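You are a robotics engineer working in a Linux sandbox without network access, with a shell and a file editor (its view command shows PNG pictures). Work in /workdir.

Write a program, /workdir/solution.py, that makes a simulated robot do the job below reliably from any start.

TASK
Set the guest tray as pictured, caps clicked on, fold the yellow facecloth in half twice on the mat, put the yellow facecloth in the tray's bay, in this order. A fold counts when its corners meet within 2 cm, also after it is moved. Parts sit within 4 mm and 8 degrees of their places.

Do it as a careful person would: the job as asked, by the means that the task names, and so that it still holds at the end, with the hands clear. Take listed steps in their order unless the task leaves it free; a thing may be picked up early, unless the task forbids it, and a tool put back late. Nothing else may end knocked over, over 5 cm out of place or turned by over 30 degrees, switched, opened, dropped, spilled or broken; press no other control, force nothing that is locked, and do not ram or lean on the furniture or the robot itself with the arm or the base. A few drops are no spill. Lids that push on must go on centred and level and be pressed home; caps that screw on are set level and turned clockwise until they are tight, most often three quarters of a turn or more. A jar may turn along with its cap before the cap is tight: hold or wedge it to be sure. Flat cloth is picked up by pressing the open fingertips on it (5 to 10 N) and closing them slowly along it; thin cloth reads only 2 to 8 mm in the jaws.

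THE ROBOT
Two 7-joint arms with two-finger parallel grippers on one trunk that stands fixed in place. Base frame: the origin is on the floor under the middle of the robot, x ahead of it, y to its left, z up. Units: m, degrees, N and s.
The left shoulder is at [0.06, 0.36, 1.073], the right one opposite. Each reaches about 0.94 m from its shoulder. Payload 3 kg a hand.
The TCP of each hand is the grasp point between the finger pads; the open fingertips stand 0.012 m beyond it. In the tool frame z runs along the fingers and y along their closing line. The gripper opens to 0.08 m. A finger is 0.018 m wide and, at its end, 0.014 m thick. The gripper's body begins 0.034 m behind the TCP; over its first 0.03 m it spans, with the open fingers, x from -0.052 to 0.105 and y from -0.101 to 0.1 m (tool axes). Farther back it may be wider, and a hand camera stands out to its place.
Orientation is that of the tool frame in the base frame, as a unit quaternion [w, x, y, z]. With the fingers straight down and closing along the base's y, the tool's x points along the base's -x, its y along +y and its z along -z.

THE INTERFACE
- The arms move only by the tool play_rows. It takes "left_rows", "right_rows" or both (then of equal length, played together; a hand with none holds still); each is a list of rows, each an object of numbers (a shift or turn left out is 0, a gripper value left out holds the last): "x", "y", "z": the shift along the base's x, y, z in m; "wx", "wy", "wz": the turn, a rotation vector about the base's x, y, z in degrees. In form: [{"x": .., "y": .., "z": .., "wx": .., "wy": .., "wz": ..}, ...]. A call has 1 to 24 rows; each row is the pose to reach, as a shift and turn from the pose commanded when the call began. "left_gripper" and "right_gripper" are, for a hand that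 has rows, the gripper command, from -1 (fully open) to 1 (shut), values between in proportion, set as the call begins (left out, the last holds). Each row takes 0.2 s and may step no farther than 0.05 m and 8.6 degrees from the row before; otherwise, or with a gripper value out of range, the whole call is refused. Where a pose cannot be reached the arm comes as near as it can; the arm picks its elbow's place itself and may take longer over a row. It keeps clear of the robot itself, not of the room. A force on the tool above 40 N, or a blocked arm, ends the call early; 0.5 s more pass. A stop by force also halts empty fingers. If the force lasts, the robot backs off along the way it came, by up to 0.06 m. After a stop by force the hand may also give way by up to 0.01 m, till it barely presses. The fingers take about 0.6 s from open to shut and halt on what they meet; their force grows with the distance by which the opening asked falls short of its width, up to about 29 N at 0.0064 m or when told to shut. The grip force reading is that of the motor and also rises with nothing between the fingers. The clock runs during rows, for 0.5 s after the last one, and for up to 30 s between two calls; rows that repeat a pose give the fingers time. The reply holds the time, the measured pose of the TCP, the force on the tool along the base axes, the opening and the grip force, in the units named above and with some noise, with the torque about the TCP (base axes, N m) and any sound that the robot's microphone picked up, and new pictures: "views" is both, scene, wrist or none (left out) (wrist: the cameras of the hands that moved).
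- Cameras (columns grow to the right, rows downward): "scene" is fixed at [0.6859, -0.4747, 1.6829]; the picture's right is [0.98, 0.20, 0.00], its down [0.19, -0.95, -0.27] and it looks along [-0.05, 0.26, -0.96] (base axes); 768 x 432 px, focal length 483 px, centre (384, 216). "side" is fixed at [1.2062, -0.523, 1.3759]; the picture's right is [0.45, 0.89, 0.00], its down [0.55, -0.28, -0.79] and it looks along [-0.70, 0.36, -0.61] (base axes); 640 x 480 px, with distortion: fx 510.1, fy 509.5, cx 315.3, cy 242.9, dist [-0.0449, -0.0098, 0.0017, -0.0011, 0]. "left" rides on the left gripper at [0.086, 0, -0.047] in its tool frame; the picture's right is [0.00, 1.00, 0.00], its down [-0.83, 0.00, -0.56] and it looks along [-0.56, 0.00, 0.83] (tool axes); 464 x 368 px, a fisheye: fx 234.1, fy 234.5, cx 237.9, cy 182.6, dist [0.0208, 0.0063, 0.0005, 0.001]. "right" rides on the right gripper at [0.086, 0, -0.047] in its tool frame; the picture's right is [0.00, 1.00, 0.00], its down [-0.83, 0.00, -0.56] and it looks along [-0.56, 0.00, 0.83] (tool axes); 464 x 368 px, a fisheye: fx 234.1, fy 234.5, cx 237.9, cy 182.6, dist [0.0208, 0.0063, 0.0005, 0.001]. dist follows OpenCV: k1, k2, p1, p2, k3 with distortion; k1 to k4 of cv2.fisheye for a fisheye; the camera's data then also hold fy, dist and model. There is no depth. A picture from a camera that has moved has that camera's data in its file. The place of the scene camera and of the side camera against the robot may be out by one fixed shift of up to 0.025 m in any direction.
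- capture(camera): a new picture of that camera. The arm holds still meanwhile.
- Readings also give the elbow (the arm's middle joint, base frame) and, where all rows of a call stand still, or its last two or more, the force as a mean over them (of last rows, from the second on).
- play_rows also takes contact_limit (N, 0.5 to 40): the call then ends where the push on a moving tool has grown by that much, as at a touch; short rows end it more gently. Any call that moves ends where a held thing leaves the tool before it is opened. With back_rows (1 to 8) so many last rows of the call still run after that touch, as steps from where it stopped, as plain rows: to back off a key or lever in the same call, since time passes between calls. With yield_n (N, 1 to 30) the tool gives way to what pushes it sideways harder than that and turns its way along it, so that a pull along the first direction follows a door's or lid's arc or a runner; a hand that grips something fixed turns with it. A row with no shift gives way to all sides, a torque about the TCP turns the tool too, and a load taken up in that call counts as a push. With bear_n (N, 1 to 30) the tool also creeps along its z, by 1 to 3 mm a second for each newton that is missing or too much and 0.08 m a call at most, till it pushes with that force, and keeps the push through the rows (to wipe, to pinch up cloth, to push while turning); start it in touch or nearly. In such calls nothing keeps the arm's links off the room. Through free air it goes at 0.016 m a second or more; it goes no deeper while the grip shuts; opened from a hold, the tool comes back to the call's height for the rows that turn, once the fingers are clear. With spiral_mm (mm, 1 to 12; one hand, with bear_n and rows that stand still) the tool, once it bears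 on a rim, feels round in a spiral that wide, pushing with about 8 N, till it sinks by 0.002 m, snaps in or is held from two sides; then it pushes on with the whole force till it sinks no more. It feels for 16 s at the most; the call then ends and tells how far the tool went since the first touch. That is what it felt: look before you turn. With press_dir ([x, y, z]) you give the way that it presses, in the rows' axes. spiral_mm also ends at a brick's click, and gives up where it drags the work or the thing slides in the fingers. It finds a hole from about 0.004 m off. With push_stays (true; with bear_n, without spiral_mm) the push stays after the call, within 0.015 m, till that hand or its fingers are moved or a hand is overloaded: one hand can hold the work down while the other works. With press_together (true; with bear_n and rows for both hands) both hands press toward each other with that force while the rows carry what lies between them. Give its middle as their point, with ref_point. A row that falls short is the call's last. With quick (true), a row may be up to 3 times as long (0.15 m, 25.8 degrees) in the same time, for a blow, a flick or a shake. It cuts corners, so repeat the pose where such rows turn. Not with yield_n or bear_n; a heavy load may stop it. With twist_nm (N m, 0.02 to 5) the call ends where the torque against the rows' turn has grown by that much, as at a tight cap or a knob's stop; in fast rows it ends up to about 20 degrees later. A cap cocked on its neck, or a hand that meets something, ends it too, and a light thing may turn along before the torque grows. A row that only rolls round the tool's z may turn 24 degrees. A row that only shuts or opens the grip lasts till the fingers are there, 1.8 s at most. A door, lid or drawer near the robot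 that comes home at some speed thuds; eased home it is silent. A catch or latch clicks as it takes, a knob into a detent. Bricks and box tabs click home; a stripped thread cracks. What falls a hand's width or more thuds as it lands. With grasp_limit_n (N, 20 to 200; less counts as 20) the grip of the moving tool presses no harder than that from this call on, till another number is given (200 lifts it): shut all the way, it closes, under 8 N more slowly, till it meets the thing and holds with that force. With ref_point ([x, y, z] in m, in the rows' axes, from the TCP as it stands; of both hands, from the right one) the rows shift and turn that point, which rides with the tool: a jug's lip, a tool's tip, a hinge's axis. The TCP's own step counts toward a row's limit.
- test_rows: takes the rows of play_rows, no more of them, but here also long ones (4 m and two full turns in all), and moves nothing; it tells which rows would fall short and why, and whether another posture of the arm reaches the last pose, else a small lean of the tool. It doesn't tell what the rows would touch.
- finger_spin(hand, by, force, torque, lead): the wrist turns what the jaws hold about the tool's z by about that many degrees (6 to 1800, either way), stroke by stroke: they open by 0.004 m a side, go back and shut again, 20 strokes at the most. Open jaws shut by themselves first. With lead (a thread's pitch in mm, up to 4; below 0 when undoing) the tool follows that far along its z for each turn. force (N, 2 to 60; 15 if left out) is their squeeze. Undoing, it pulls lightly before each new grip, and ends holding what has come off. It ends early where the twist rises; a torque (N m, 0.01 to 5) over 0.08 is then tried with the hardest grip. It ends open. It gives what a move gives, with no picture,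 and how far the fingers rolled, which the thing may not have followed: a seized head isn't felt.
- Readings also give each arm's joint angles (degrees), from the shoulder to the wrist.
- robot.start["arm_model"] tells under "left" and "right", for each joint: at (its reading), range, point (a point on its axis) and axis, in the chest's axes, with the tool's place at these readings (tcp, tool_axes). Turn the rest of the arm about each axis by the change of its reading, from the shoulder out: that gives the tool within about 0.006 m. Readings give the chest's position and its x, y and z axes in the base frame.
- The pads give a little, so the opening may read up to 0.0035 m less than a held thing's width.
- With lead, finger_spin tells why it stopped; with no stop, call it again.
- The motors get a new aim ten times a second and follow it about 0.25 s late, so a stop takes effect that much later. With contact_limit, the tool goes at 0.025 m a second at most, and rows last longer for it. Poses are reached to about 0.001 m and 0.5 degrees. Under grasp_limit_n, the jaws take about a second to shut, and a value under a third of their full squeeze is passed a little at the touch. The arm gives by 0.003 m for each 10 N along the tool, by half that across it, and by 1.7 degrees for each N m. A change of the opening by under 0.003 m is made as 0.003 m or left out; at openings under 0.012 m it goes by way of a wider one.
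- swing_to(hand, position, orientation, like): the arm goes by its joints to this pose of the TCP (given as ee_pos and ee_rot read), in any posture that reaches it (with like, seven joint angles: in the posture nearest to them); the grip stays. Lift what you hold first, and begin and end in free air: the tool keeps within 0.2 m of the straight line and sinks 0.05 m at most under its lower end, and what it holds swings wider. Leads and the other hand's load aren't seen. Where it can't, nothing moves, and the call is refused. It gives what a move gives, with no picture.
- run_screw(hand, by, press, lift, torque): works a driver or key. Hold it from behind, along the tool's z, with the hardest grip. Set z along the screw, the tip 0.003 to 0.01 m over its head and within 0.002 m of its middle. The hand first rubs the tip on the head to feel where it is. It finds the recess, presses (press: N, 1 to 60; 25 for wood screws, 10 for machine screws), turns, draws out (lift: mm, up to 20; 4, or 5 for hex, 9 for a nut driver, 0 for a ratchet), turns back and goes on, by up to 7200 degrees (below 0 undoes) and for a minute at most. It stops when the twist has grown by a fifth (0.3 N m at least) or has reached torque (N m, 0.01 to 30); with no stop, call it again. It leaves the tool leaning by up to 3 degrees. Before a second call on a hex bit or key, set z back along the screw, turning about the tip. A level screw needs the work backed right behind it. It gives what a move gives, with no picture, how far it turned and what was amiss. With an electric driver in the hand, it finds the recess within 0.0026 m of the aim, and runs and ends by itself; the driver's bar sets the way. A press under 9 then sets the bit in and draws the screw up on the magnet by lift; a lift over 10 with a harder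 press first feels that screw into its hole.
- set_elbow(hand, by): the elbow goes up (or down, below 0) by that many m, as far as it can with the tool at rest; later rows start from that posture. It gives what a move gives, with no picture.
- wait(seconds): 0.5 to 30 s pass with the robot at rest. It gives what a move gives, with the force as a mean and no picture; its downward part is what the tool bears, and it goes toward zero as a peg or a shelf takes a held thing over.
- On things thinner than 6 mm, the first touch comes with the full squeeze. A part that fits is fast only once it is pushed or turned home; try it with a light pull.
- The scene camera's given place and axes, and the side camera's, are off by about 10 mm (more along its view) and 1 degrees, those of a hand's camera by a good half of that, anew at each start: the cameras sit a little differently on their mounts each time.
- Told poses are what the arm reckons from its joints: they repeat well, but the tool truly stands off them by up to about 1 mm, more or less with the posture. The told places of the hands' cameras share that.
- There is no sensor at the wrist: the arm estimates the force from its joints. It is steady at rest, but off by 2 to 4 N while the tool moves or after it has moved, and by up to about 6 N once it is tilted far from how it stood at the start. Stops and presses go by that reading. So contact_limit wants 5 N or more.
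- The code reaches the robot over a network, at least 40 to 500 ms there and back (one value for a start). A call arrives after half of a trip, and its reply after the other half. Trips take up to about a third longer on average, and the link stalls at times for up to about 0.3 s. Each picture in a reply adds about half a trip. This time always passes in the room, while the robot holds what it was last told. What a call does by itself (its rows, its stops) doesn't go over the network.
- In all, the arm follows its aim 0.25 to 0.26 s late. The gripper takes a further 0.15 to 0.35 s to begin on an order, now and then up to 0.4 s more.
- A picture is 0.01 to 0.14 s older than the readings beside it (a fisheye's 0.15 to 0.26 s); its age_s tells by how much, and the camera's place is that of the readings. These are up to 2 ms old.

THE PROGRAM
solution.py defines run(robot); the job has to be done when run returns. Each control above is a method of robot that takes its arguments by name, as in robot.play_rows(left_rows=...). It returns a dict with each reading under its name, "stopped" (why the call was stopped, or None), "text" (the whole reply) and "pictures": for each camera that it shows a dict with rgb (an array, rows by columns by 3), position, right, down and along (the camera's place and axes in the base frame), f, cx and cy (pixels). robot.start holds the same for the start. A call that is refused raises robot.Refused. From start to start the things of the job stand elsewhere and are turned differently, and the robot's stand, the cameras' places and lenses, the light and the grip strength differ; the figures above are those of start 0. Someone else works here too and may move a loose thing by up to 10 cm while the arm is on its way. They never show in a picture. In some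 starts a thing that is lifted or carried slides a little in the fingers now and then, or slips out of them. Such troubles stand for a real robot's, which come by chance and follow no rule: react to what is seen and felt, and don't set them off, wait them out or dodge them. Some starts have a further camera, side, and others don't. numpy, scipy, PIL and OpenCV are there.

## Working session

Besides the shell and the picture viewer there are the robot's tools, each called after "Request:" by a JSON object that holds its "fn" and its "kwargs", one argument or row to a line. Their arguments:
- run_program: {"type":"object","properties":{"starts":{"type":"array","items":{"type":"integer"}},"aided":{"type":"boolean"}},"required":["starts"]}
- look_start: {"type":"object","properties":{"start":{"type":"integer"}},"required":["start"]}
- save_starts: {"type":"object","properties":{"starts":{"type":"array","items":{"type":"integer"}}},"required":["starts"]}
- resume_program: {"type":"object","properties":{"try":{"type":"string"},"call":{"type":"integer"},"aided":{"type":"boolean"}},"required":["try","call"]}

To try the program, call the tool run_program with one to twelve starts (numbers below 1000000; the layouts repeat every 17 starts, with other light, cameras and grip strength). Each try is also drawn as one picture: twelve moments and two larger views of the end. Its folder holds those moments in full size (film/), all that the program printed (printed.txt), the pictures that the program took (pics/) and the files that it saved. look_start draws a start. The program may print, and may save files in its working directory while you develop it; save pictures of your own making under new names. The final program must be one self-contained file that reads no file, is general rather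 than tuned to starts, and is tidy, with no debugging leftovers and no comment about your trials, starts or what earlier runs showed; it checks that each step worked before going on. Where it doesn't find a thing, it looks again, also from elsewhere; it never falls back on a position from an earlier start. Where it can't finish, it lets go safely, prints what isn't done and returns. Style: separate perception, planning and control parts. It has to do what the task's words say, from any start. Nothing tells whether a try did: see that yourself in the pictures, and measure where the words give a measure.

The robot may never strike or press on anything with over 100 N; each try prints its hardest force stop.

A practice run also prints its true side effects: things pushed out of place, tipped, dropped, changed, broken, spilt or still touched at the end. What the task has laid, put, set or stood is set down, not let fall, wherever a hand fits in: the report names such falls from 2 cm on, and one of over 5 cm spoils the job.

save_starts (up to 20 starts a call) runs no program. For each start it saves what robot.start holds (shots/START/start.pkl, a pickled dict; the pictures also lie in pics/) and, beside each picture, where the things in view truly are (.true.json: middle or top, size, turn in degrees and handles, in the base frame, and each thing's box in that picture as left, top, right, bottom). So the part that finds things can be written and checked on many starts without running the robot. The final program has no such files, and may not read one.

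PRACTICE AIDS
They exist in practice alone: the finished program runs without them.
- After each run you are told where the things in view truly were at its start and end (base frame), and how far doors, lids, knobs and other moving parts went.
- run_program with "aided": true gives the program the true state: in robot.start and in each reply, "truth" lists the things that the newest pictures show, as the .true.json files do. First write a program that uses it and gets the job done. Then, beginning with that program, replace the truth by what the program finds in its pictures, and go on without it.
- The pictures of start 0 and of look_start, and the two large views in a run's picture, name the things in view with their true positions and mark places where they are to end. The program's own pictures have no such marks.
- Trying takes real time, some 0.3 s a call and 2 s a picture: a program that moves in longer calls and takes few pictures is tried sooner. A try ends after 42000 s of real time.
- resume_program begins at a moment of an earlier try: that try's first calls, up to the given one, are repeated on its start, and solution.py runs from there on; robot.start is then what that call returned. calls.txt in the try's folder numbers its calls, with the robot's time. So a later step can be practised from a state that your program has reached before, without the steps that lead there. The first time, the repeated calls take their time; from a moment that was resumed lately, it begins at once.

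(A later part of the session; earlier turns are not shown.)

View /workdir/v/a.png

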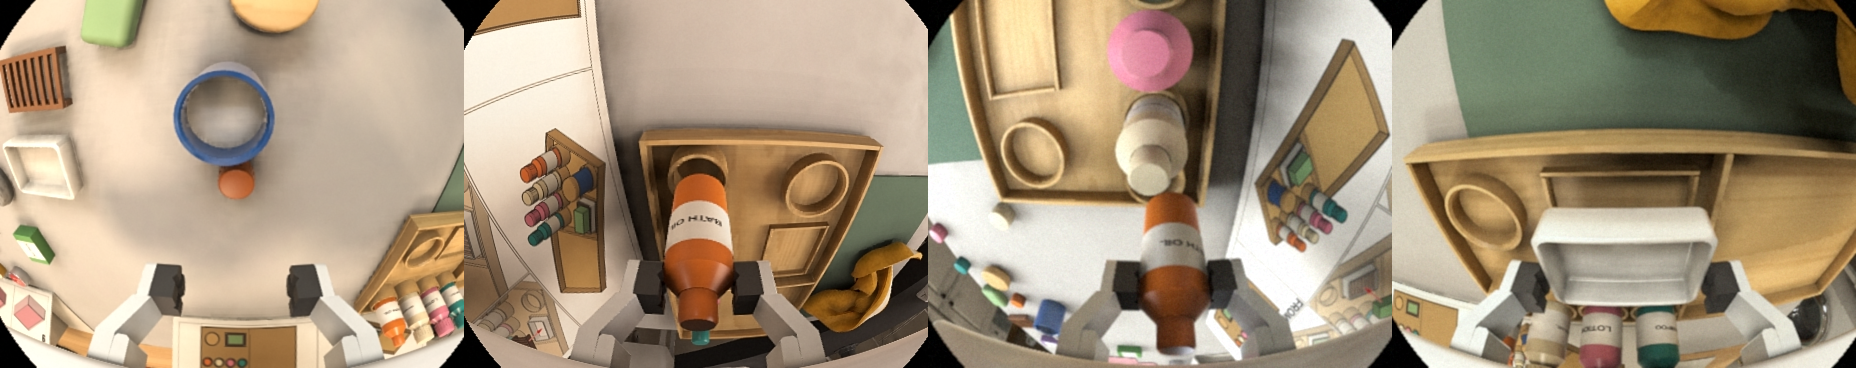

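```bash
cd /workdir && ls && wc -l src/*.py && cat src/a_base.py src/a_kit.py
```

```text
__pycache__
build.py
cam.py
dev.py
ed.py
exp
lib.py
mont.py
off.py
pics
runs
shots
solution.py
src
start0
tr.py
v
xlib.py
  135 src/a_base.py
  105 src/a_kit.py
  181 src/b_view.py
  291 src/c_find.py
  288 src/e_plan.py
  132 src/f_rig.py
  125 src/g_worker.py
  186 src/h_tray.py
 1443 total
"""Set the guest tray, fold the facecloth twice on the mat and lay it in the tray's bay.

Everything is reckoned in the bench frame: its origin is on the table top under the middle
of the mat, x runs toward the tray, y toward the instruction board and z up. A hand's pose
is the vector (x, y, z, yaw, pitch, roll) in metres and degrees. At yaw 0 the jaws close
along y and the hand camera looks toward +x; pitch leans the fingers toward the yaw.
"""
from dataclasses import dataclass
from functools import cached_property

import cv2
import numpy as np
from scipy import ndimage
from scipy.spatial.transform import Rotation


# ======================================================================================
# Geometry
# ======================================================================================

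FINGERS_DOWN = np.diag([-1.0, 1.0, -1.0])


class Trouble(Exception):
    """A step could not be done."""


def wrap(angle, near=0.0, period=360.0):
    """The equivalent of an angle that lies nearest to another."""
    return (angle - near + period / 2) % period - period / 2 + near


def heading(vector):
    return float(np.degrees(np.arctan2(vector[1], vector[0])))


def direction(degrees):
    return np.array([np.cos(np.radians(degrees)), np.sin(np.radians(degrees))])


def length(vector):
    return float(np.linalg.norm(vector))


def pose(xy, z, yaw, pitch=0.0, roll=0.0):
    return np.array([xy[0], xy[1], z, yaw, pitch, roll], float)


def raised(hand_pose, by):
    return hand_pose + [0, 0, by, 0, 0, 0]


def at_height(hand_pose, z):
    return raised(hand_pose, z - hand_pose[2])


def steps_between(start, goal, step=0.04, turn=7.5):
    """How many rows a straight move takes."""
    change = goal - start
    return max(1, int(np.ceil(max(length(change[:3]) / step, np.abs(change[3:]).sum() / turn))))


def line(start, goal, count):
    return [start + (goal - start) * (k + 1) / count for k in range(count)]


@dataclass
class Frame:
    """A rigid transform; calling it maps points from the frame into its parent."""
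    origin: np.ndarray
    axes: np.ndarray

    @staticmethod
    def level(x, y, z, yaw):
        return Frame(np.array([x, y, z], float), Rotation.from_euler("z", yaw, degrees=True).as_matrix())

    @staticmethod
    def of_hand(hand_pose):
        yaw, pitch, roll = hand_pose[3:]
        turn = Rotation.from_euler("ZYX", [yaw, -pitch, roll], degrees=True).as_matrix()
        return Frame(np.array(hand_pose[:3], float), turn @ FINGERS_DOWN)

    @staticmethod
    def of_step(step):
        """From a shift and a rotation vector in radians."""
        return Frame(np.array(step[:3], float), Rotation.from_rotvec(step[3:6]).as_matrix())

    def __call__(self, points):
        return np.asarray(points, float) @ self.axes.T + self.origin

    def __matmul__(self, other):
        return Frame(self(other.origin), self.axes @ other.axes)

    def inverse(self):
        return Frame(-self.origin @ self.axes, self.axes.T)

    def local(self, points):
        return (np.asarray(points, float) - self.origin) @ self.axes

    @property
    def xy(self):
        return self.origin[:2]

    @property
    def yaw(self):
        return heading(self.axes[:, 0])

    def hand_pose(self, near_yaw):
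        yaw, pitch, roll = Rotation.from_matrix(self.axes @ FINGERS_DOWN).as_euler("ZYX", degrees=True)
        return np.array([*self.origin, wrap(yaw, near_yaw), -pitch, roll])


def rectangle(half_x, half_y, z, centre=(0.0, 0.0)):
    return np.array([[centre[0] + a * half_x, centre[1] + b * half_y, z]
                     for a, b in ((1, 1), (-1, 1), (-1, -1), (1, -1))])


def circle(radius, z, centre=(0.0, 0.0), count=36):
    angles = np.linspace(0, 2 * np.pi, count, endpoint=False)
    return np.column_stack([centre[0] + radius * np.cos(angles), centre[1] + radius * np.sin(angles), np.full(count, z)])


def rounded(half_x, half_y, radius, z):
    """A rectangle with round corners."""
    quarter = np.linspace(0, 90, 5)
    return np.array([corner + [*radius * direction(90 * k + angle), 0]
                     for k, corner in enumerate(rectangle(half_x - radius, half_y - radius, z)) for angle in quarter])


def resample(loop, spacing, measure=None):
    """Evenly spaced points along a closed line; the spacing is taken on its image, if one is given."""
    measure = loop if measure is None else measure
    run = np.r_[0, np.cumsum(np.linalg.norm(np.roll(measure, -1, 0) - measure, axis=1))]
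    marks = np.linspace(0, run[-1], int(np.clip(run[-1] / spacing, 12, 400)), endpoint=False)
    return np.column_stack([np.interp(marks, run, column) for column in np.vstack([loop, loop[:1]]).T])


# ======================================================================================
# The things of the job: their sizes, colours and places in the picture
# ======================================================================================

TABLE_HEIGHT = 0.74
TABLE_END, TABLE_FRONT = -0.182, -0.208
MAT_HALF, MAT_TOP = np.array([0.148, 0.158]), 0.003

# The instruction board leans back behind the tray.
BOARD_SPAN, BOARD_FOOT, BOARD_LEAN, BOARD_LENGTH = (-0.005, 0.45), 0.184, 29.0, 0.32

# Colours are (ln R/G, ln G/B), taken against the grey of the table.
COLOURS = {"mat": (-0.19, 0.11), "wood": (0.155, 0.32), "yellow": (0.27, 0.95), "teal": (-0.85, -0.01),
           "pink": (0.46, -0.17), "cream": (0.04, 0.135), "orange": (0.55, 0.7), "blue": (-0.27, -0.38),
           "green": (-0.2, 0.27), "brown": (0.22, 0.17)}

# The tray's frame lies under the middle of its bay.
TRAY_BESIDE_MAT = np.array([0.27, 0.08])
TRAY_ENDS, TRAY_HALF_WIDTH, TRAY_FLOOR, TRAY_WALL = (-0.085, 0.255), 0.084, 0.008, 0.021
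TRAY_FEET = (-0.06, 0.235)
SOCKETS = [(0.1093 + 0.04065 * k, 0.05) for k in range(4)]
DISH_FRAME, POT_RING = (0.1338, -0.0396), (0.2163, -0.0396)
TRAY_RIMS = ([resample(rectangle(0.085, TRAY_HALF_WIDTH, TRAY_WALL, (x, 0)), 0.005) for x in (0.0, 0.17)]
             + [resample(rectangle(0.0375, 0.0275, 0.0135, DISH_FRAME), 0.004), circle(0.025, 0.0185, POT_RING)]
             + [circle(0.018, 0.026, centre) for centre in SOCKETS])


@dataclass(frozen=True, eq=False)
class Shape:
    """A kind of part. Its frame lies under its middle, with x along its longer side.

    A label hides the colour between two heights; sure is the share of outline that identifies it.
    """
    half: tuple
    height: float
    solids: tuple
    is_round: bool = False
    hollow: bool = False
    label: tuple = None
    sure: float = 0.7

    @property
    def radius(self):
        return self.half[0] if self.is_round else float(np.hypot(*self.half))

    @cached_property
    def skin(self):
        """Points all over its outside."""
        points = []
        for rings in self.solids:
            for low, high in zip(rings, rings[1:]):
                for share in np.linspace(0, 1, 2 + int((high[0, 2] - low[0, 2]) / 0.006)):
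                    points.append(resample(low + share * (high - low), 0.004))
        return np.vstack(points + [resample(self.solids[-1][-1] * [0.5, 0.5, 1], 0.006)])


def turned_shape(*solids, **traits):
    rings = tuple(tuple(circle(radius, z) for radius, z in profile) for profile in solids)
    radius = max(radius for profile in solids for radius, _ in profile)
    return Shape((radius, radius), solids[-1][-1][1], rings, is_round=True, **traits)


def block_shape(half, height, corner, bevel=0.0, **traits):
    levels = ((bevel, 0.0), (0.0, bevel), (0.0, height - bevel), (bevel, height))
    rings = tuple(rounded(half[0] - inset, half[1] - inset, corner - inset, z) for inset, z in levels)
    return Shape(half, height, (rings,), **traits)


BOTTLE = turned_shape([(0.013, 0.0), (0.015, 0.004), (0.015, 0.061), (0.009, 0.068)],
                      [(0.0075, 0.068), (0.0075, 0.08)], label=(0.02, 0.054), sure=0.45)
CAP = turned_shape([(0.012, 0.0), (0.012, 0.017)])
POT = turned_shape([(0.022, 0.0), (0.022, 0.046)], hollow=True, sure=0.45)
LID = turned_shape([(0.018, 0.0), (0.018, 0.008)], [(0.023, 0.008), (0.023, 0.018)])
DISH = block_shape((0.035, 0.025), 0.019, 0.004, hollow=True, sure=0.85)
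REST = block_shape((0.031, 0.021), 0.012, 0.001)
SOAP = block_shape((0.025, 0.016), 0.018, 0.005, bevel=0.003)
DISH_RIM = resample(rounded(0.0335, 0.0235, 0.003, DISH.height), 0.003)


@dataclass(frozen=True, eq=False)
class Part:
    """A part, and its place in the tray's frame: where it stands and on which other part."""
    name: str
    shape: Shape
    colour: str
    place: tuple
    base: "Part" = None


def kit():
    """The parts in the order of the instruction sheet."""
    colours = ("teal", "pink", "cream", "orange")
    bottles = [Part(f"{c} bottle", BOTTLE, c, (*xy, TRAY_FLOOR)) for c, xy in zip(colours, SOCKETS)]
    caps = [Part(f"{b.colour} cap", CAP, b.colour, (*b.place[:2], TRAY_FLOOR + 0.068), b) for b in bottles]
    dish = Part("soap dish", DISH, None, (*DISH_FRAME, TRAY_FLOOR))
    rest = Part("soap rest", REST, "brown", (*DISH_FRAME, TRAY_FLOOR + 0.004), dish)
    soap = Part("soap", SOAP, "green", (*DISH_FRAME, TRAY_FLOOR + 0.016), rest)
    pot = Part("cotton pot", POT, "blue", (*POT_RING, TRAY_FLOOR))
    lid = Part("pot lid", LID, "wood", (*POT_RING, TRAY_FLOOR + 0.039), pot)
    return [*bottles, *caps, dish, rest, soap, pot, lid]


KIT = kit()
```

```bash
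cd /workdir && cat src/b_view.py && cat build.py dev.py
```

```text
# ======================================================================================
# Perception: pictures
# ======================================================================================

class View:
    """A picture with its lens, its camera's frame and the camera's idea of grey."""

    def __init__(self, picture, bench, mount=None, grey=None):
        self.rgb = picture["rgb"]
        self.focal = np.array([picture["f"], picture.get("fy", picture["f"])])
        self.centre = np.array([picture["cx"], picture["cy"]]) - 0.5
        self.fisheye = picture.get("model") == "fisheye"
        self.dist = picture.get("dist")
        axes = Rotation.from_matrix(np.column_stack([picture[k] for k in ("right", "down", "along")]))
        self.told = Frame(np.array(picture["position"], float), axes.as_matrix())
        self.place(bench, mount)
        logs = np.log(cv2.GaussianBlur(self.rgb.astype(np.float32), (0, 0), 0.8) + 4)
        self.light = logs.mean(2)
        self.chroma = logs[..., :2] - logs[..., 1:]
        self.grey = self._commonest_bright_colour() if grey is None else grey
        self._likeness = {}

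    def _commonest_bright_colour(self):
        colours = self.chroma[self.light > np.percentile(self.light, 60)][::7]
        grey = np.median(colours, axis=0)
        for radius in (0.2, 0.1, 0.05):
            near = np.linalg.norm(colours - grey, axis=1) < radius
            grey = np.median(colours[near], axis=0) if near.any() else grey
        return grey

    def place(self, bench, mount=None):
        """Put the camera into the bench frame, corrected by the error of its mount."""
        self.frame = bench.inverse() @ self.told
        if mount is not None:
            self.frame = self.frame @ mount

    def project(self, points):
        local = self.frame.local(points)
        xy, depth = local[..., :2], local[..., 2:]
        if self.fisheye:
            radius = np.maximum(np.linalg.norm(xy, axis=-1, keepdims=True), 1e-9)
            angle = np.arctan2(radius, depth)
            xy = xy / radius * angle * np.polyval([*self.dist[::-1], 1.0], angle ** 2)
        else:
            xy = xy / np.maximum(depth, 1e-6)
            if self.dist is not None:
                square = np.minimum(np.sum(xy ** 2, axis=-1, keepdims=True), 2.0)
                xy = xy * np.polyval([self.dist[4], self.dist[1], self.dist[0], 1.0], square)
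        return xy * self.focal + self.centre

    def shows(self, points, margin=3):
        pixels = self.project(points)
        inside = np.all((pixels > margin) & (pixels < np.array(self.rgb.shape[1::-1]) - 1 - margin), axis=-1)
        return inside & (np.linalg.norm(pixels - self.centre, axis=-1) < self.focal[0] * 1.05)

    def sample(self, image, pixels, outside=np.nan):
        """Values of a one-channel image at fractional pixels."""
        return ndimage.map_coordinates(image, [pixels[..., 1], pixels[..., 0]], order=1, cval=outside)

    def likeness(self, colour):
        """How much each pixel is of that colour, from 0 to 1; shade makes no difference."""
        if colour not in self._likeness:
            wanted = np.array(COLOURS[colour], np.float32)
            size = length(wanted)
            along = (self.chroma - self.grey) @ wanted / size ** 2
            aside = (self.chroma - self.grey) @ (wanted[::-1] * [1, -1]) / size
            too_strong = np.clip(along - (1.35 if size < 0.6 else 2.0), 0, None) / 0.5
            hue = np.exp(-(aside / (0.035 + 0.2 * size)) ** 4 - too_strong ** 2)
            likeness = np.clip(along / 0.85, 0, 1) * hue * (self.light > 3.0)
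            if colour == "cream":
                glare = np.clip((cv2.GaussianBlur(self.rgb.max(2), (0, 0), 0.8) - 244.0) / 8, 0, 1)
                likeness = np.maximum(likeness, glare * (self.light > 5.3))
            self._likeness[colour] = likeness.astype(np.float32)
        return self._likeness[colour]

    @cached_property
    def ridges(self):
        """Thin bright lines, such as the tops of walls."""
        return 10 * (cv2.GaussianBlur(self.light, (0, 0), 0.6) - cv2.GaussianBlur(self.light, (0, 0), 3.0))

    @cached_property
    def white_ridges(self):
        return self.ridges * np.exp(-(np.linalg.norm(self.chroma - self.grey, axis=2) / 0.17) ** 4)


class Chart:
    """A grid of cells over a level area: rows run along y, columns along x."""

    def __init__(self, low, high, cell):
        self.low, self.cell = np.array(low, float), cell
        self.xy = np.stack(np.meshgrid(*(np.arange(a, b, cell) for a, b in zip(low, high))), axis=-1)

    def points(self, z):
        return np.dstack([self.xy, np.full(self.xy.shape[:2], z)])

    def of(self, view, image, z):
        """The image as seen from straight above, for things at that height."""
        pixels = view.project(self.points(z)).astype(np.float32)
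        return cv2.remap(image.astype(np.float32), pixels[..., 0], pixels[..., 1], cv2.INTER_LINEAR)

    def stencil(self, weights, span, yaw):
        """A filter whose weights(x, y) are given in a turned frame."""
        marks = np.arange(-int(span / self.cell), int(span / self.cell) + 1) * self.cell
        x, y = np.meshgrid(marks, marks)
        c, s = direction(yaw)
        return weights(c * x + s * y, c * y - s * x).astype(np.float32)

    def matches(self, layers, span, yaws, count, apart):
        """The best (score, xy, yaw) of laying stencils on maps; layers lists (map, weights)."""
        scores = np.array([sum(cv2.filter2D(chart, -1, self.stencil(weights, span, yaw), borderType=cv2.BORDER_CONSTANT)
                               for chart, weights in layers) for yaw in yaws])
        best, found = scores.max(0), []
        for _ in range(count):
            cell = np.unravel_index(np.argmax(best), best.shape)
            found.append((float(best[cell]), self.xy[cell], yaws[np.argmax(scores[:, cell[0], cell[1]])]))
            best[np.linalg.norm(self.xy - self.xy[cell], axis=-1) < apart] = -np.inf
        return found


def box_distance(x, y, half):
    """How far points lie outside a rectangle; negative within."""
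    return np.maximum(np.abs(x) - half[0], np.abs(y) - half[1])


def contrast(inside, outside):
    """Weights that take the mean over one region less the mean over another."""
    return inside / max(inside.sum(), 1) - outside / max(outside.sum(), 1)


def trace_edge(view, image, loop, reach, ridge=False):
    """Look across a closed line for the step down from its inside to its outside, or for a ridge.

    Returns the line's points, its outward normals in the picture, the pixels of the steps and
    whether there is a clear one.
    """
    pixels = view.project(loop)
    tangent = np.roll(pixels, -1, 0) - np.roll(pixels, 1, 0)
    normals = tangent[:, ::-1] * [1, -1] / np.maximum(np.linalg.norm(tangent, axis=1, keepdims=True), 1e-9)
    normals *= np.sign(np.sum((pixels - pixels.mean(0)) * normals))
    offsets = np.arange(-reach - 1.5, reach + 1.51, 0.5)
    profiles = view.sample(image, pixels[:, None] + normals[:, None] * offsets[:, None])
    slopes = np.nan_to_num(profiles[:, 2:-2] if ridge else profiles[:, :-4] - profiles[:, 4:])
    best = np.argmax(slopes[:, 1:-1], axis=1) + 1
    before, peak, after = (slopes[np.arange(len(loop)), best + k] for k in (-1, 0, 1))
    shift = offsets[best + 2] + 0.25 * (before - after) / np.minimum(before - 2 * peak + after, -1e-9)
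    clear = (peak >= before) & (peak >= after) & (peak > 0.22)
    return loop, normals, pixels + normals * np.where(clear, shift, 0)[:, None], clear


def fit_edges(trace, project, spread, reaches, slack=0.0):
    """Fit parameters so that a model's lines fall on the edges in the pictures.

    trace(parameters, reach) gives what trace_edge does for each picture, and
    project(parameters, k, points) the pixels of those points in picture k. The parameters start
    from zero and are held there loosely by spread. Blur may swell or shrink an outline by up to
    slack pixels. Returns the parameters and the share of the lines that fits.
    """
    spread = np.array(spread, float)
    free = np.flatnonzero(spread)
    values, swell = np.zeros(len(spread)), 0.0
    for reach in reaches:
        traced = trace(values, reach)
        clear = np.concatenate([entry[3] for entry in traced])

        def misses(trial):
            return np.concatenate([np.sum((project(trial, k, points) - edges) * normals, axis=1)
                                   for k, (points, normals, edges, _) in enumerate(traced)])

        miss = misses(values)
        slopes = np.column_stack([(misses(values + 1e-3 * step) - miss) / 1e-3 for step in np.diag(spread)[free]])
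        change = np.zeros(len(free))
        for _ in range(8):
            left = miss + slopes @ change
            trust = clear / (1 + ((left + swell) / (0.35 * reach)) ** 2)
            swell = np.clip(-trust @ left / (trust.sum() + 5), -slack, slack)
            system = slopes.T @ (slopes * trust[:, None]) + np.eye(len(free))
            change = -np.linalg.solve(system, slopes.T @ (trust * (miss + swell)) + values[free] / spread[free])
        values[free] += change * spread[free]
    return values, float(np.sum(clear & (np.abs(misses(values) + swell) < 1.2)) / max(len(clear), 1))
import sys,glob
# build.py [exp file]  -> solution.py ; lib.py (no experiment) is always written too
src=''.join(open(f).read() for f in sorted(glob.glob('/workdir/src/*.py')))
open('/workdir/lib.py','w').write(src)
if len(sys.argv)>1: src+="\n\nimport sys; sys.path.insert(0,'/workdir')\nfrom dev import *\n"+open(sys.argv[1]).read()
open('/workdir/solution.py','w').write(src)
"development hooks: logging wrapper round the robot"
import pickle,numpy as np,time,os
def log(*a):
    with open('log.txt','a') as f: print(*a,file=f)
class Rec:
    def __init__(s,robot):
        s._r=robot; s.start=robot.start; s.Refused=robot.Refused; s.n=0; s.truth={}; s.caps=[]; s.tag=''; s.last=robot.start; s._note(robot.start)
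    def _note(s,r):
        t=r.get('truth')
        if t:
            caps=[x for x in t if x['name']=='bottle cap']
            if caps: s.caps=caps
            for x in t: s.truth[x['name']]=x
    def __getattr__(s,name):
        f=getattr(s._r,name)
        def call(**k):
            r=f(**k); s.n+=1; s._note(r)
            opt={a:b for a,b in k.items() if not a.endswith('_rows')}
            if name=='test_rows': log(' #%d test'%s.n,r['text'][:150].replace('\n',' '))
            elif name=='capture':
                log(' #%d capture'%s.n,k['camera'],s.tag)
                os.makedirs('d',exist_ok=True)
                pickle.dump(dict(picture=r['pictures'][k['camera']],camera=k['camera'],truth=r.get('truth'),tag=s.tag,bench=G.get('rig') and (G['rig'].bench.origin,G['rig'].bench.axes),mounts=G.get('rig') and {a:(m.origin,m.axes) for a,m in G['rig'].mounts.items()},greys=G.get('rig') and dict(G['rig'].greys),reading={a:b for a,b in s.last.items() if a not in('pictures','text','truth')}),open('d/%03d.pkl'%s.n,'wb'))
            else:
                s.last=r
                sides=[h for h in('left','right') if h+'_rows' in k or k.get('hand')==h] or ['right']
                extra=[l for l in r['text'].split('\n') if not l.startswith(('left_','right_','clock','chest','right joints','left joints'))]
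                log(' #%d %s t=%.1f'%(s.n,name if name!='play_rows' else 'n=%d'%len(k[sides[0]+'_rows']),r['clock']),{a:(round(b,3) if isinstance(b,float) else b) for a,b in opt.items()} or '',*['%s %s F%s w%.1f g%.0f'%(h[0],r[h+'_ee_pos'],r[h+'_force'],1000*r[h+'_gripper_width'],r[h+'_finger_force']) for h in sides],'STOP '+str(r['stopped']) if r['stopped'] else '',' | '.join(extra)[:300])
            return r
        return call

G={}
def HOOK(R,rig): G['R']=R; G['rig']=rig
def fmt(a):
    if isinstance(a,np.ndarray): return np.array2string(a,precision=4,suppress_small=True,max_line_width=300)
    if isinstance(a,(float,np.floating)): return '%.4f'%a
    return str(a)
def NOTE(*a):
    log('>',*map(fmt,a))
    if 'R' in G: G['R'].tag=' '.join(map(fmt,a[:2]))
TN={'teal bottle':'shampoo bottle','pink bottle':'lotion bottle','cream bottle':'shower gel bottle','orange bottle':'bath oil bottle','soap':'guest soap'}
def CHECK(what,part,frame):
    R=G['R']; b=G['rig'].bench
    if not R.truth: log('>',what,part.name if part else '',fmt(frame.origin)); return
    if part is None:
        t=R.truth["tray's bay"]; e=frame([0,0,.008])-b.local(t['top'])
    else:
        c=frame([0,0,part.shape.height/2])
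        t=min(R.caps,key=lambda x:np.linalg.norm(b.local(x['centre'])-c)) if part.name.endswith('cap') else R.truth[TN.get(part.name,part.name)]
        e=c-b.local(t['centre'])
    log('> CHECK',what,part.name if part else '','err mm',np.round(e*1000,1),'yaw %.1f'%((frame.yaw+b.yaw-t['yaw']+90)%180-90),'tilt est %.1f true'%np.degrees(np.arccos(min(1,frame.axes[2,2]))),t.get('tilt'))

def MISS(side,d,r): log('    miss',side[0],np.round(d*1000,1),np.round(r,1))
```

```bash
cd /workdir && cat src/c_find.py
```

```text
# ======================================================================================
# Perception: the mat, the tray and the parts
# ======================================================================================

ON_TABLE = (0.01, 0.01, 0, 0, 0, 0.2)
IN_JAWS = (0.001, 0.001, 0.005, 0.1, 0.1, 0.02)
SHOWS_ABOVE = {BOTTLE: 0.05, CAP: 0.004, POT: 0.015, LID: 0.007, DISH: 0.0, REST: 0.011, SOAP: 0.004}
SHARE_IN_PLACE = {BOTTLE: 0.5, CAP: 0.5, POT: 0.4, LID: 0.18, DISH: 0.45, REST: 0.4, SOAP: 0.5}
BENCH_CHART = Chart((TABLE_END, TABLE_FRONT - 0.02), (0.68, 0.2), 0.002)
MAT_CHART = Chart((-0.28, -0.28), (0.4, 0.24), 0.006)


def find_bench(views):
    """Roughly where the mat lies with the tray beside it, from pictures placed in the base frame."""
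    chart = Chart((0.0, -0.8), (1.3, 0.8), 0.01)
    green, wood = (np.max([chart.of(view, view.likeness(colour), TABLE_HEIGHT) for view in views], axis=0)
                   for colour in ("mat", "wood"))
    tray_middle = TRAY_BESIDE_MAT + [np.mean(TRAY_ENDS), 0]

    def mat_weights(x, y):
        distance = box_distance(x, y, MAT_HALF)
        return contrast((distance < 0) & (distance > -0.07), (distance > 0) & (distance < 0.04))

    def tray_weights(x, y):
        distance = box_distance(x - tray_middle[0], y - tray_middle[1], (0.17, TRAY_HALF_WIDTH))
        return contrast(distance < 0, (distance > 0) & (distance < 0.03))

    layers = [(green, mat_weights), (wood, tray_weights)]
    score, xy, yaw = chart.matches(layers, 0.6, np.arange(-180, 180, 3), 1, 0.1)[0]
    return Frame.level(*xy, TABLE_HEIGHT, yaw) if score > 0.6 else None


def calibrate(views, bench, reaches, mount=None):
    """Fit the mat's place and the hand camera's mount to pictures of the mat's edge."""
    mount = mount or Frame.of_step(np.zeros(6))
    edge = resample(rectangle(*MAT_HALF, MAT_TOP), 0.004)

    def frames(values):
        return bench @ Frame.level(values[0], values[1], 0, values[2]), mount @ Frame.of_step(values[3:])

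    def trace(values, reach):
        for view in views:
            view.place(*frames(values))
        return [trace_edge(view, view.likeness("mat"), edge, reach) for view in views]

    def project(values, k, points):
        views[k].place(*frames(values))
        return views[k].project(points)

    values, _ = fit_edges(trace, project, (0.03, 0.03, 3, 0.01, 0.01, 0.02, 0.02, 0.02, 0.02), reaches)
    shares = [clear[view.shows(edge)].mean() for view, (*_, clear) in zip(views, trace(values, 1.5))]
    return *frames(values), float(np.mean(shares))


def fit_lines(view, image, lines, frame, spread, reaches, ridge=False):
    """Fit a thing's frame to one picture; lines(frame) lists its closed lines and which points count."""
    def trace(values, reach):
        placed = frame @ Frame.of_step(values)
        pieces = []
        for loop, counts in lines(placed):
            _, *traced = trace_edge(view, image, placed(loop), reach, ridge)
            pieces.append([column[counts] for column in (loop, *traced)])
        return [[np.concatenate(column) for column in zip(*pieces)]]

    values, share = fit_edges(trace, lambda trial, _, points: view.project((frame @ Frame.of_step(trial))(points)),
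                              spread, reaches, 0.0 if ridge else 1.1)
    return frame @ Frame.of_step(values), share


def outlines(view, shape, frame, above=-1.0):
    """The outline of a shape in a picture, in the shape's own frame, and where it shows the shape's colour."""
    hulls = []
    for rings in shape.solids:
        points = np.vstack(rings)
        pixels = view.project(frame(points)).astype(np.float32)
        order = cv2.convexHull(pixels, returnPoints=False).ravel()
        hulls.append((resample(points[order], 2.0, pixels[order]), pixels[order]))
    lines = []
    for loop, own in hulls:
        counts = loop[:, 2] > above
        if shape.label:
            counts &= (loop[:, 2] < shape.label[0]) | (loop[:, 2] > shape.label[1])
        for other in (hull for _, hull in hulls if hull is not own):
            counts &= [cv2.pointPolygonTest(other, tuple(pixel), True) < -1 for pixel in view.project(frame(loop))]
        lines.append((loop, counts))
    return lines


def fit_part(view, part, frame, spread=ON_TABLE, reaches=(6, 3, 2), above=-1.0):
    """Refine where a part is. Returns its frame and the share of its outline that fits."""
    if part.shape is DISH:
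        rim = [(DISH_RIM, np.ones(len(DISH_RIM), bool))]
        return fit_lines(view, view.white_ridges, lambda _: rim, frame, spread, reaches, ridge=True)
    if part.shape.is_round:
        spread = (*spread[:5], 0)
    return fit_lines(view, view.likeness(part.colour), lambda placed: outlines(view, part.shape, placed, above),
                     frame, spread, reaches)


def search_part(view, part, support):
    """Places in a picture where the part may stand, as (share that fits, frame), the best first.

    support(xy) is the height of what it would stand on.
    """
    shape = part.shape
    image = view.likeness(part.colour) if part.colour else np.clip(view.white_ridges, 0, 1)

    def weights(x, y):
        distance = np.hypot(x, y) - shape.radius if shape.is_round else box_distance(x, y, shape.half)
        band = (distance > 0.002) & (distance < 0.008)
        if shape.hollow:
            return contrast((distance < 0) & (distance > -0.004), band | (np.abs(distance + 0.009) < 0.003))
        return contrast(distance < 0, band)

    chart = BENCH_CHART.of(view, image, 0.062 if shape is BOTTLE else shape.height)
    yaws = [0] if shape.is_round else np.arange(0, 180, 10)
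    found = []
    for score, xy, yaw in BENCH_CHART.matches([(chart, weights)], shape.radius + 0.012, yaws, 3, shape.half[1]):
        if score > 0.15:
            frame, share = fit_part(view, part, Frame.level(*xy, support(xy), yaw))
            found.append((share, frame))
    return sorted(found, key=lambda entry: -entry[0])


def fit_tray(view, frame, hidden=None):
    """Refine where the tray is. Returns its frame and the share of its rims in sight that fits."""
    def in_sight(points):
        return view.shows(points) & (hidden is None or view.sample(hidden, view.project(points), 1) == 0)

    return fit_lines(view, view.ridges, lambda placed: [(rim, in_sight(placed(rim))) for rim in TRAY_RIMS],
                     frame, (0.01, 0.01, 0, 0, 0, 0.05), (5, 3, 2), ridge=True)


def search_tray(view, support):
    """The tray's likeliest frame in a picture that shows most of it, and the share that fits."""
    chart = Chart((-0.35, -0.25), (0.75, 0.3), 0.003)

    def rims(x, y):
        walls = np.abs(box_distance(np.abs(x) - 0.085, y, (0.085, TRAY_HALF_WIDTH))) < 0.003
        return contrast(walls, np.zeros_like(walls))

    def body(x, y):
        distance = box_distance(x, y, (0.172, TRAY_HALF_WIDTH))
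        return contrast(distance < 0, (distance > 0.004) & (distance < 0.02))

    wood = view.likeness("wood")
    layers = [(chart.of(view, wood, TRAY_WALL), body), (chart.of(view, np.clip(view.ridges, 0, 1) * wood, TRAY_WALL), rims)]
    fits = []
    for _, middle, yaw in chart.matches(layers, 0.22, np.arange(-40, 41, 2), 2, 0.02):
        xy = middle - 0.085 * direction(yaw)
        fits.append(fit_tray(view, Frame.level(*xy, support(middle), yaw)))
    return max(fits, key=lambda fit: fit[1])


def silhouette(view, points):
    """The pixels that the hull of these points covers."""
    mask = np.zeros(view.light.shape, np.uint8)
    cv2.fillConvexPoly(mask, cv2.convexHull(np.round(view.project(points)).astype(np.int32)), 1)
    return mask


def cloth_mask(view):
    """The pixels of the cloth, with its white stripes."""
    yellow = (view.likeness("yellow") > 0.82).astype(np.uint8)
    count, labels, stats, _ = cv2.connectedComponentsWithStats(cv2.morphologyEx(yellow, cv2.MORPH_CLOSE, disc(9)))
    return labels == 1 + np.argmax(stats[1:, cv2.CC_STAT_AREA]) if count > 1 else labels > 0


def disc(radius):
    return cv2.getStructuringElement(cv2.MORPH_ELLIPSE, (2 * radius + 1,) * 2)


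class Scene:
    """What is known of the bench: the tray, the loose and the placed parts, and what else is in the way."""

    def __init__(self):
        self.tray = None
        self.loose = {}
        self.placed = {}
        self.cloth = np.zeros((0, 3))
        self.clutter = np.zeros((0, 3))

    @staticmethod
    def ground(xy):
        return MAT_TOP if box_distance(*xy, MAT_HALF) < 0 else 0.0

    def over_tray(self, xy, margin=0.0):
        x, y, _ = self.tray.local([*xy, 0])
        return box_distance(x - np.mean(TRAY_ENDS), y, (0.17, TRAY_HALF_WIDTH)) < margin

    def support(self, xy):
        return TRAY_FLOOR - self.tray.local([*xy, 0])[2] if self.over_tray(xy) else self.ground(xy)

    def place_of(self, part):
        """Where a part belongs: in its holder, or squarely on the part that bears it."""
        if part.base in self.placed:
            return self.tray @ self.placed[part.base] @ Frame.level(0, 0, part.place[2] - part.base.place[2], 0)
        return self.tray @ Frame.level(*part.place, 0)

    def frames(self):
        return {**self.loose, **{part: self.tray @ frame for part, frame in self.placed.items()}}

    def expect_tray(self, xy, yaw):
        """Stand the tray on its feet there; with one end on the mat it slopes a little."""
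        near, far = (self.ground(xy + x * direction(yaw)) for x in TRAY_FEET)
        slope = (far - near) / (TRAY_FEET[1] - TRAY_FEET[0])
        self.tray = Frame.level(*xy, near - slope * TRAY_FEET[0], yaw) @ Frame.of_step([0, 0, 0, 0, -slope, 0])

    def see_tray(self, view, search=True):
        """Update the tray from a picture; tells whether it was found."""
        hidden = np.zeros(view.light.shape, np.uint8)
        for part, frame in self.frames().items():
            hidden |= silhouette(view, frame(part.shape.skin)) * (part in self.placed)
        frame, share = fit_tray(view, self.tray, hidden) if self.tray else (None, 0.0)
        if share < 0.55 and search:
            frame, share = search_tray(view, self.ground)
        if share >= (0.55 if search else 0.4):
            self.expect_tray(frame.xy, frame.yaw)
        return share >= (0.55 if search else 0.4)

    def see_placed(self, view, part, limit):
        """Update a part that should stand within that distance of its place; tells whether it does."""
        place = self.place_of(part)
        frame, share = fit_part(view, part, place, above=SHOWS_ABOVE[part.shape])
        error = place.inverse() @ frame
        NOTE('see_placed', part.name, share, error.xy, error.yaw)
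        there = share >= SHARE_IN_PLACE[part.shape] and length(error.xy) < limit and abs(error.yaw) < 6
        if there:
            self.placed[part] = self.tray.inverse() @ frame
        return there

    def see_cloth(self, view):
        """Update the area that the cloth covers; tells whether it was found."""
        xy = MAT_CHART.xy[MAT_CHART.of(view, cloth_mask(view), 0.015) > 0.5]
        self.cloth = np.column_stack([xy, np.full(len(xy), 0.05)])
        return len(xy) * MAT_CHART.cell ** 2 > 0.008

    def _is_other_part(self, view, part, frame):
        """Whether a match lies on a taller part that is known to be there."""
        middle = tuple(view.project(frame([0, 0, part.shape.height])))
        return any(cv2.pointPolygonTest(cv2.convexHull(view.project(place(other.shape.skin)).astype(np.float32)),
                                        middle, False) > 0
                   for other, place in self.frames().items()
                   if other is not part and other.shape.height > 1.5 * part.shape.height and other.colour == part.colour)

    def _find(self, view, part):
        """The part's best match in a picture, as (share that fits, frame), or None."""
        if part in self.loose and view.shows(self.loose[part].origin):
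            frame, share = fit_part(view, part, self.loose[part])
            if share >= part.shape.sure and length(frame.xy - self.loose[part].xy) < 0.008:
                return share, frame
        matches = [(share, frame) for share, frame in search_part(view, part, self.support)
                   if share >= part.shape.sure and not self._is_other_part(view, part, frame)]
        return matches[0] if matches else None

    def survey(self, views):
        """Find all parts that are not placed anew, each from the picture that shows it best."""
        self.loose = {}
        for part in KIT:
            matches = [(share - 0.5 * length(frame.xy - view.frame.xy), frame) for view in views
                       if part not in self.placed and (match := self._find(view, part)) for share, frame in [match]]
            if matches:
                self.loose[part] = max(matches, key=lambda match: match[0])[1]
        self.clutter = np.vstack([self._clutter(view, views) for view in views])

    def see_part(self, view, wanted):
        """Update one part from a close picture, and any other that has plainly moved. Tells whether it was found."""
        for part in [part for part in self.loose if part is not wanted]:
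            match = self._find(view, part)
            if match and match[0] > max(0.85, part.shape.sure) and length(match[1].xy - self.loose[part].xy) > 0.008:
                self.loose[part] = match[1]
        match = self._find(view, wanted)
        if match:
            self.loose[wanted] = match[1]
        return match is not None

    def _clutter(self, view, views):
        """Points on the edges of unknown things, for the cells that this picture sees most steeply."""
        known = silhouette(view, self.tray(np.vstack(TRAY_RIMS + [TRAY_RIMS[k] * [1, 1, 0] for k in (0, 1)])))
        for part, frame in self.loose.items():
            known |= silhouette(view, frame(part.shape.skin))
        smooth = cv2.GaussianBlur(view.light, (0, 0), 0.8)
        edges = np.hypot(cv2.Sobel(smooth, -1, 1, 0), cv2.Sobel(smooth, -1, 0, 1)) > 0.42
        chart = BENCH_CHART.of(view, edges & (cv2.dilate(known, disc(6)) == 0), 0.015) > 0.5
        chart = cv2.morphologyEx(cv2.morphologyEx(chart.astype(np.uint8), cv2.MORPH_CLOSE, disc(6)), cv2.MORPH_OPEN, disc(3))
        xy = BENCH_CHART.xy[chart > 0]
        steepest = np.argmin([np.linalg.norm(xy - other.frame.xy, axis=1) for other in views], axis=0) == views.index(view)
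        xy = xy[steepest & (xy[:, 0] > MAT_HALF[0] + 0.03) & (xy[:, 1] > TABLE_FRONT + 0.015) & (xy[:, 1] < 0.16)]
        return np.vstack([np.column_stack([xy[::3], np.full(len(xy[::3]), z)]) for z in (0.008, 0.022)])
```

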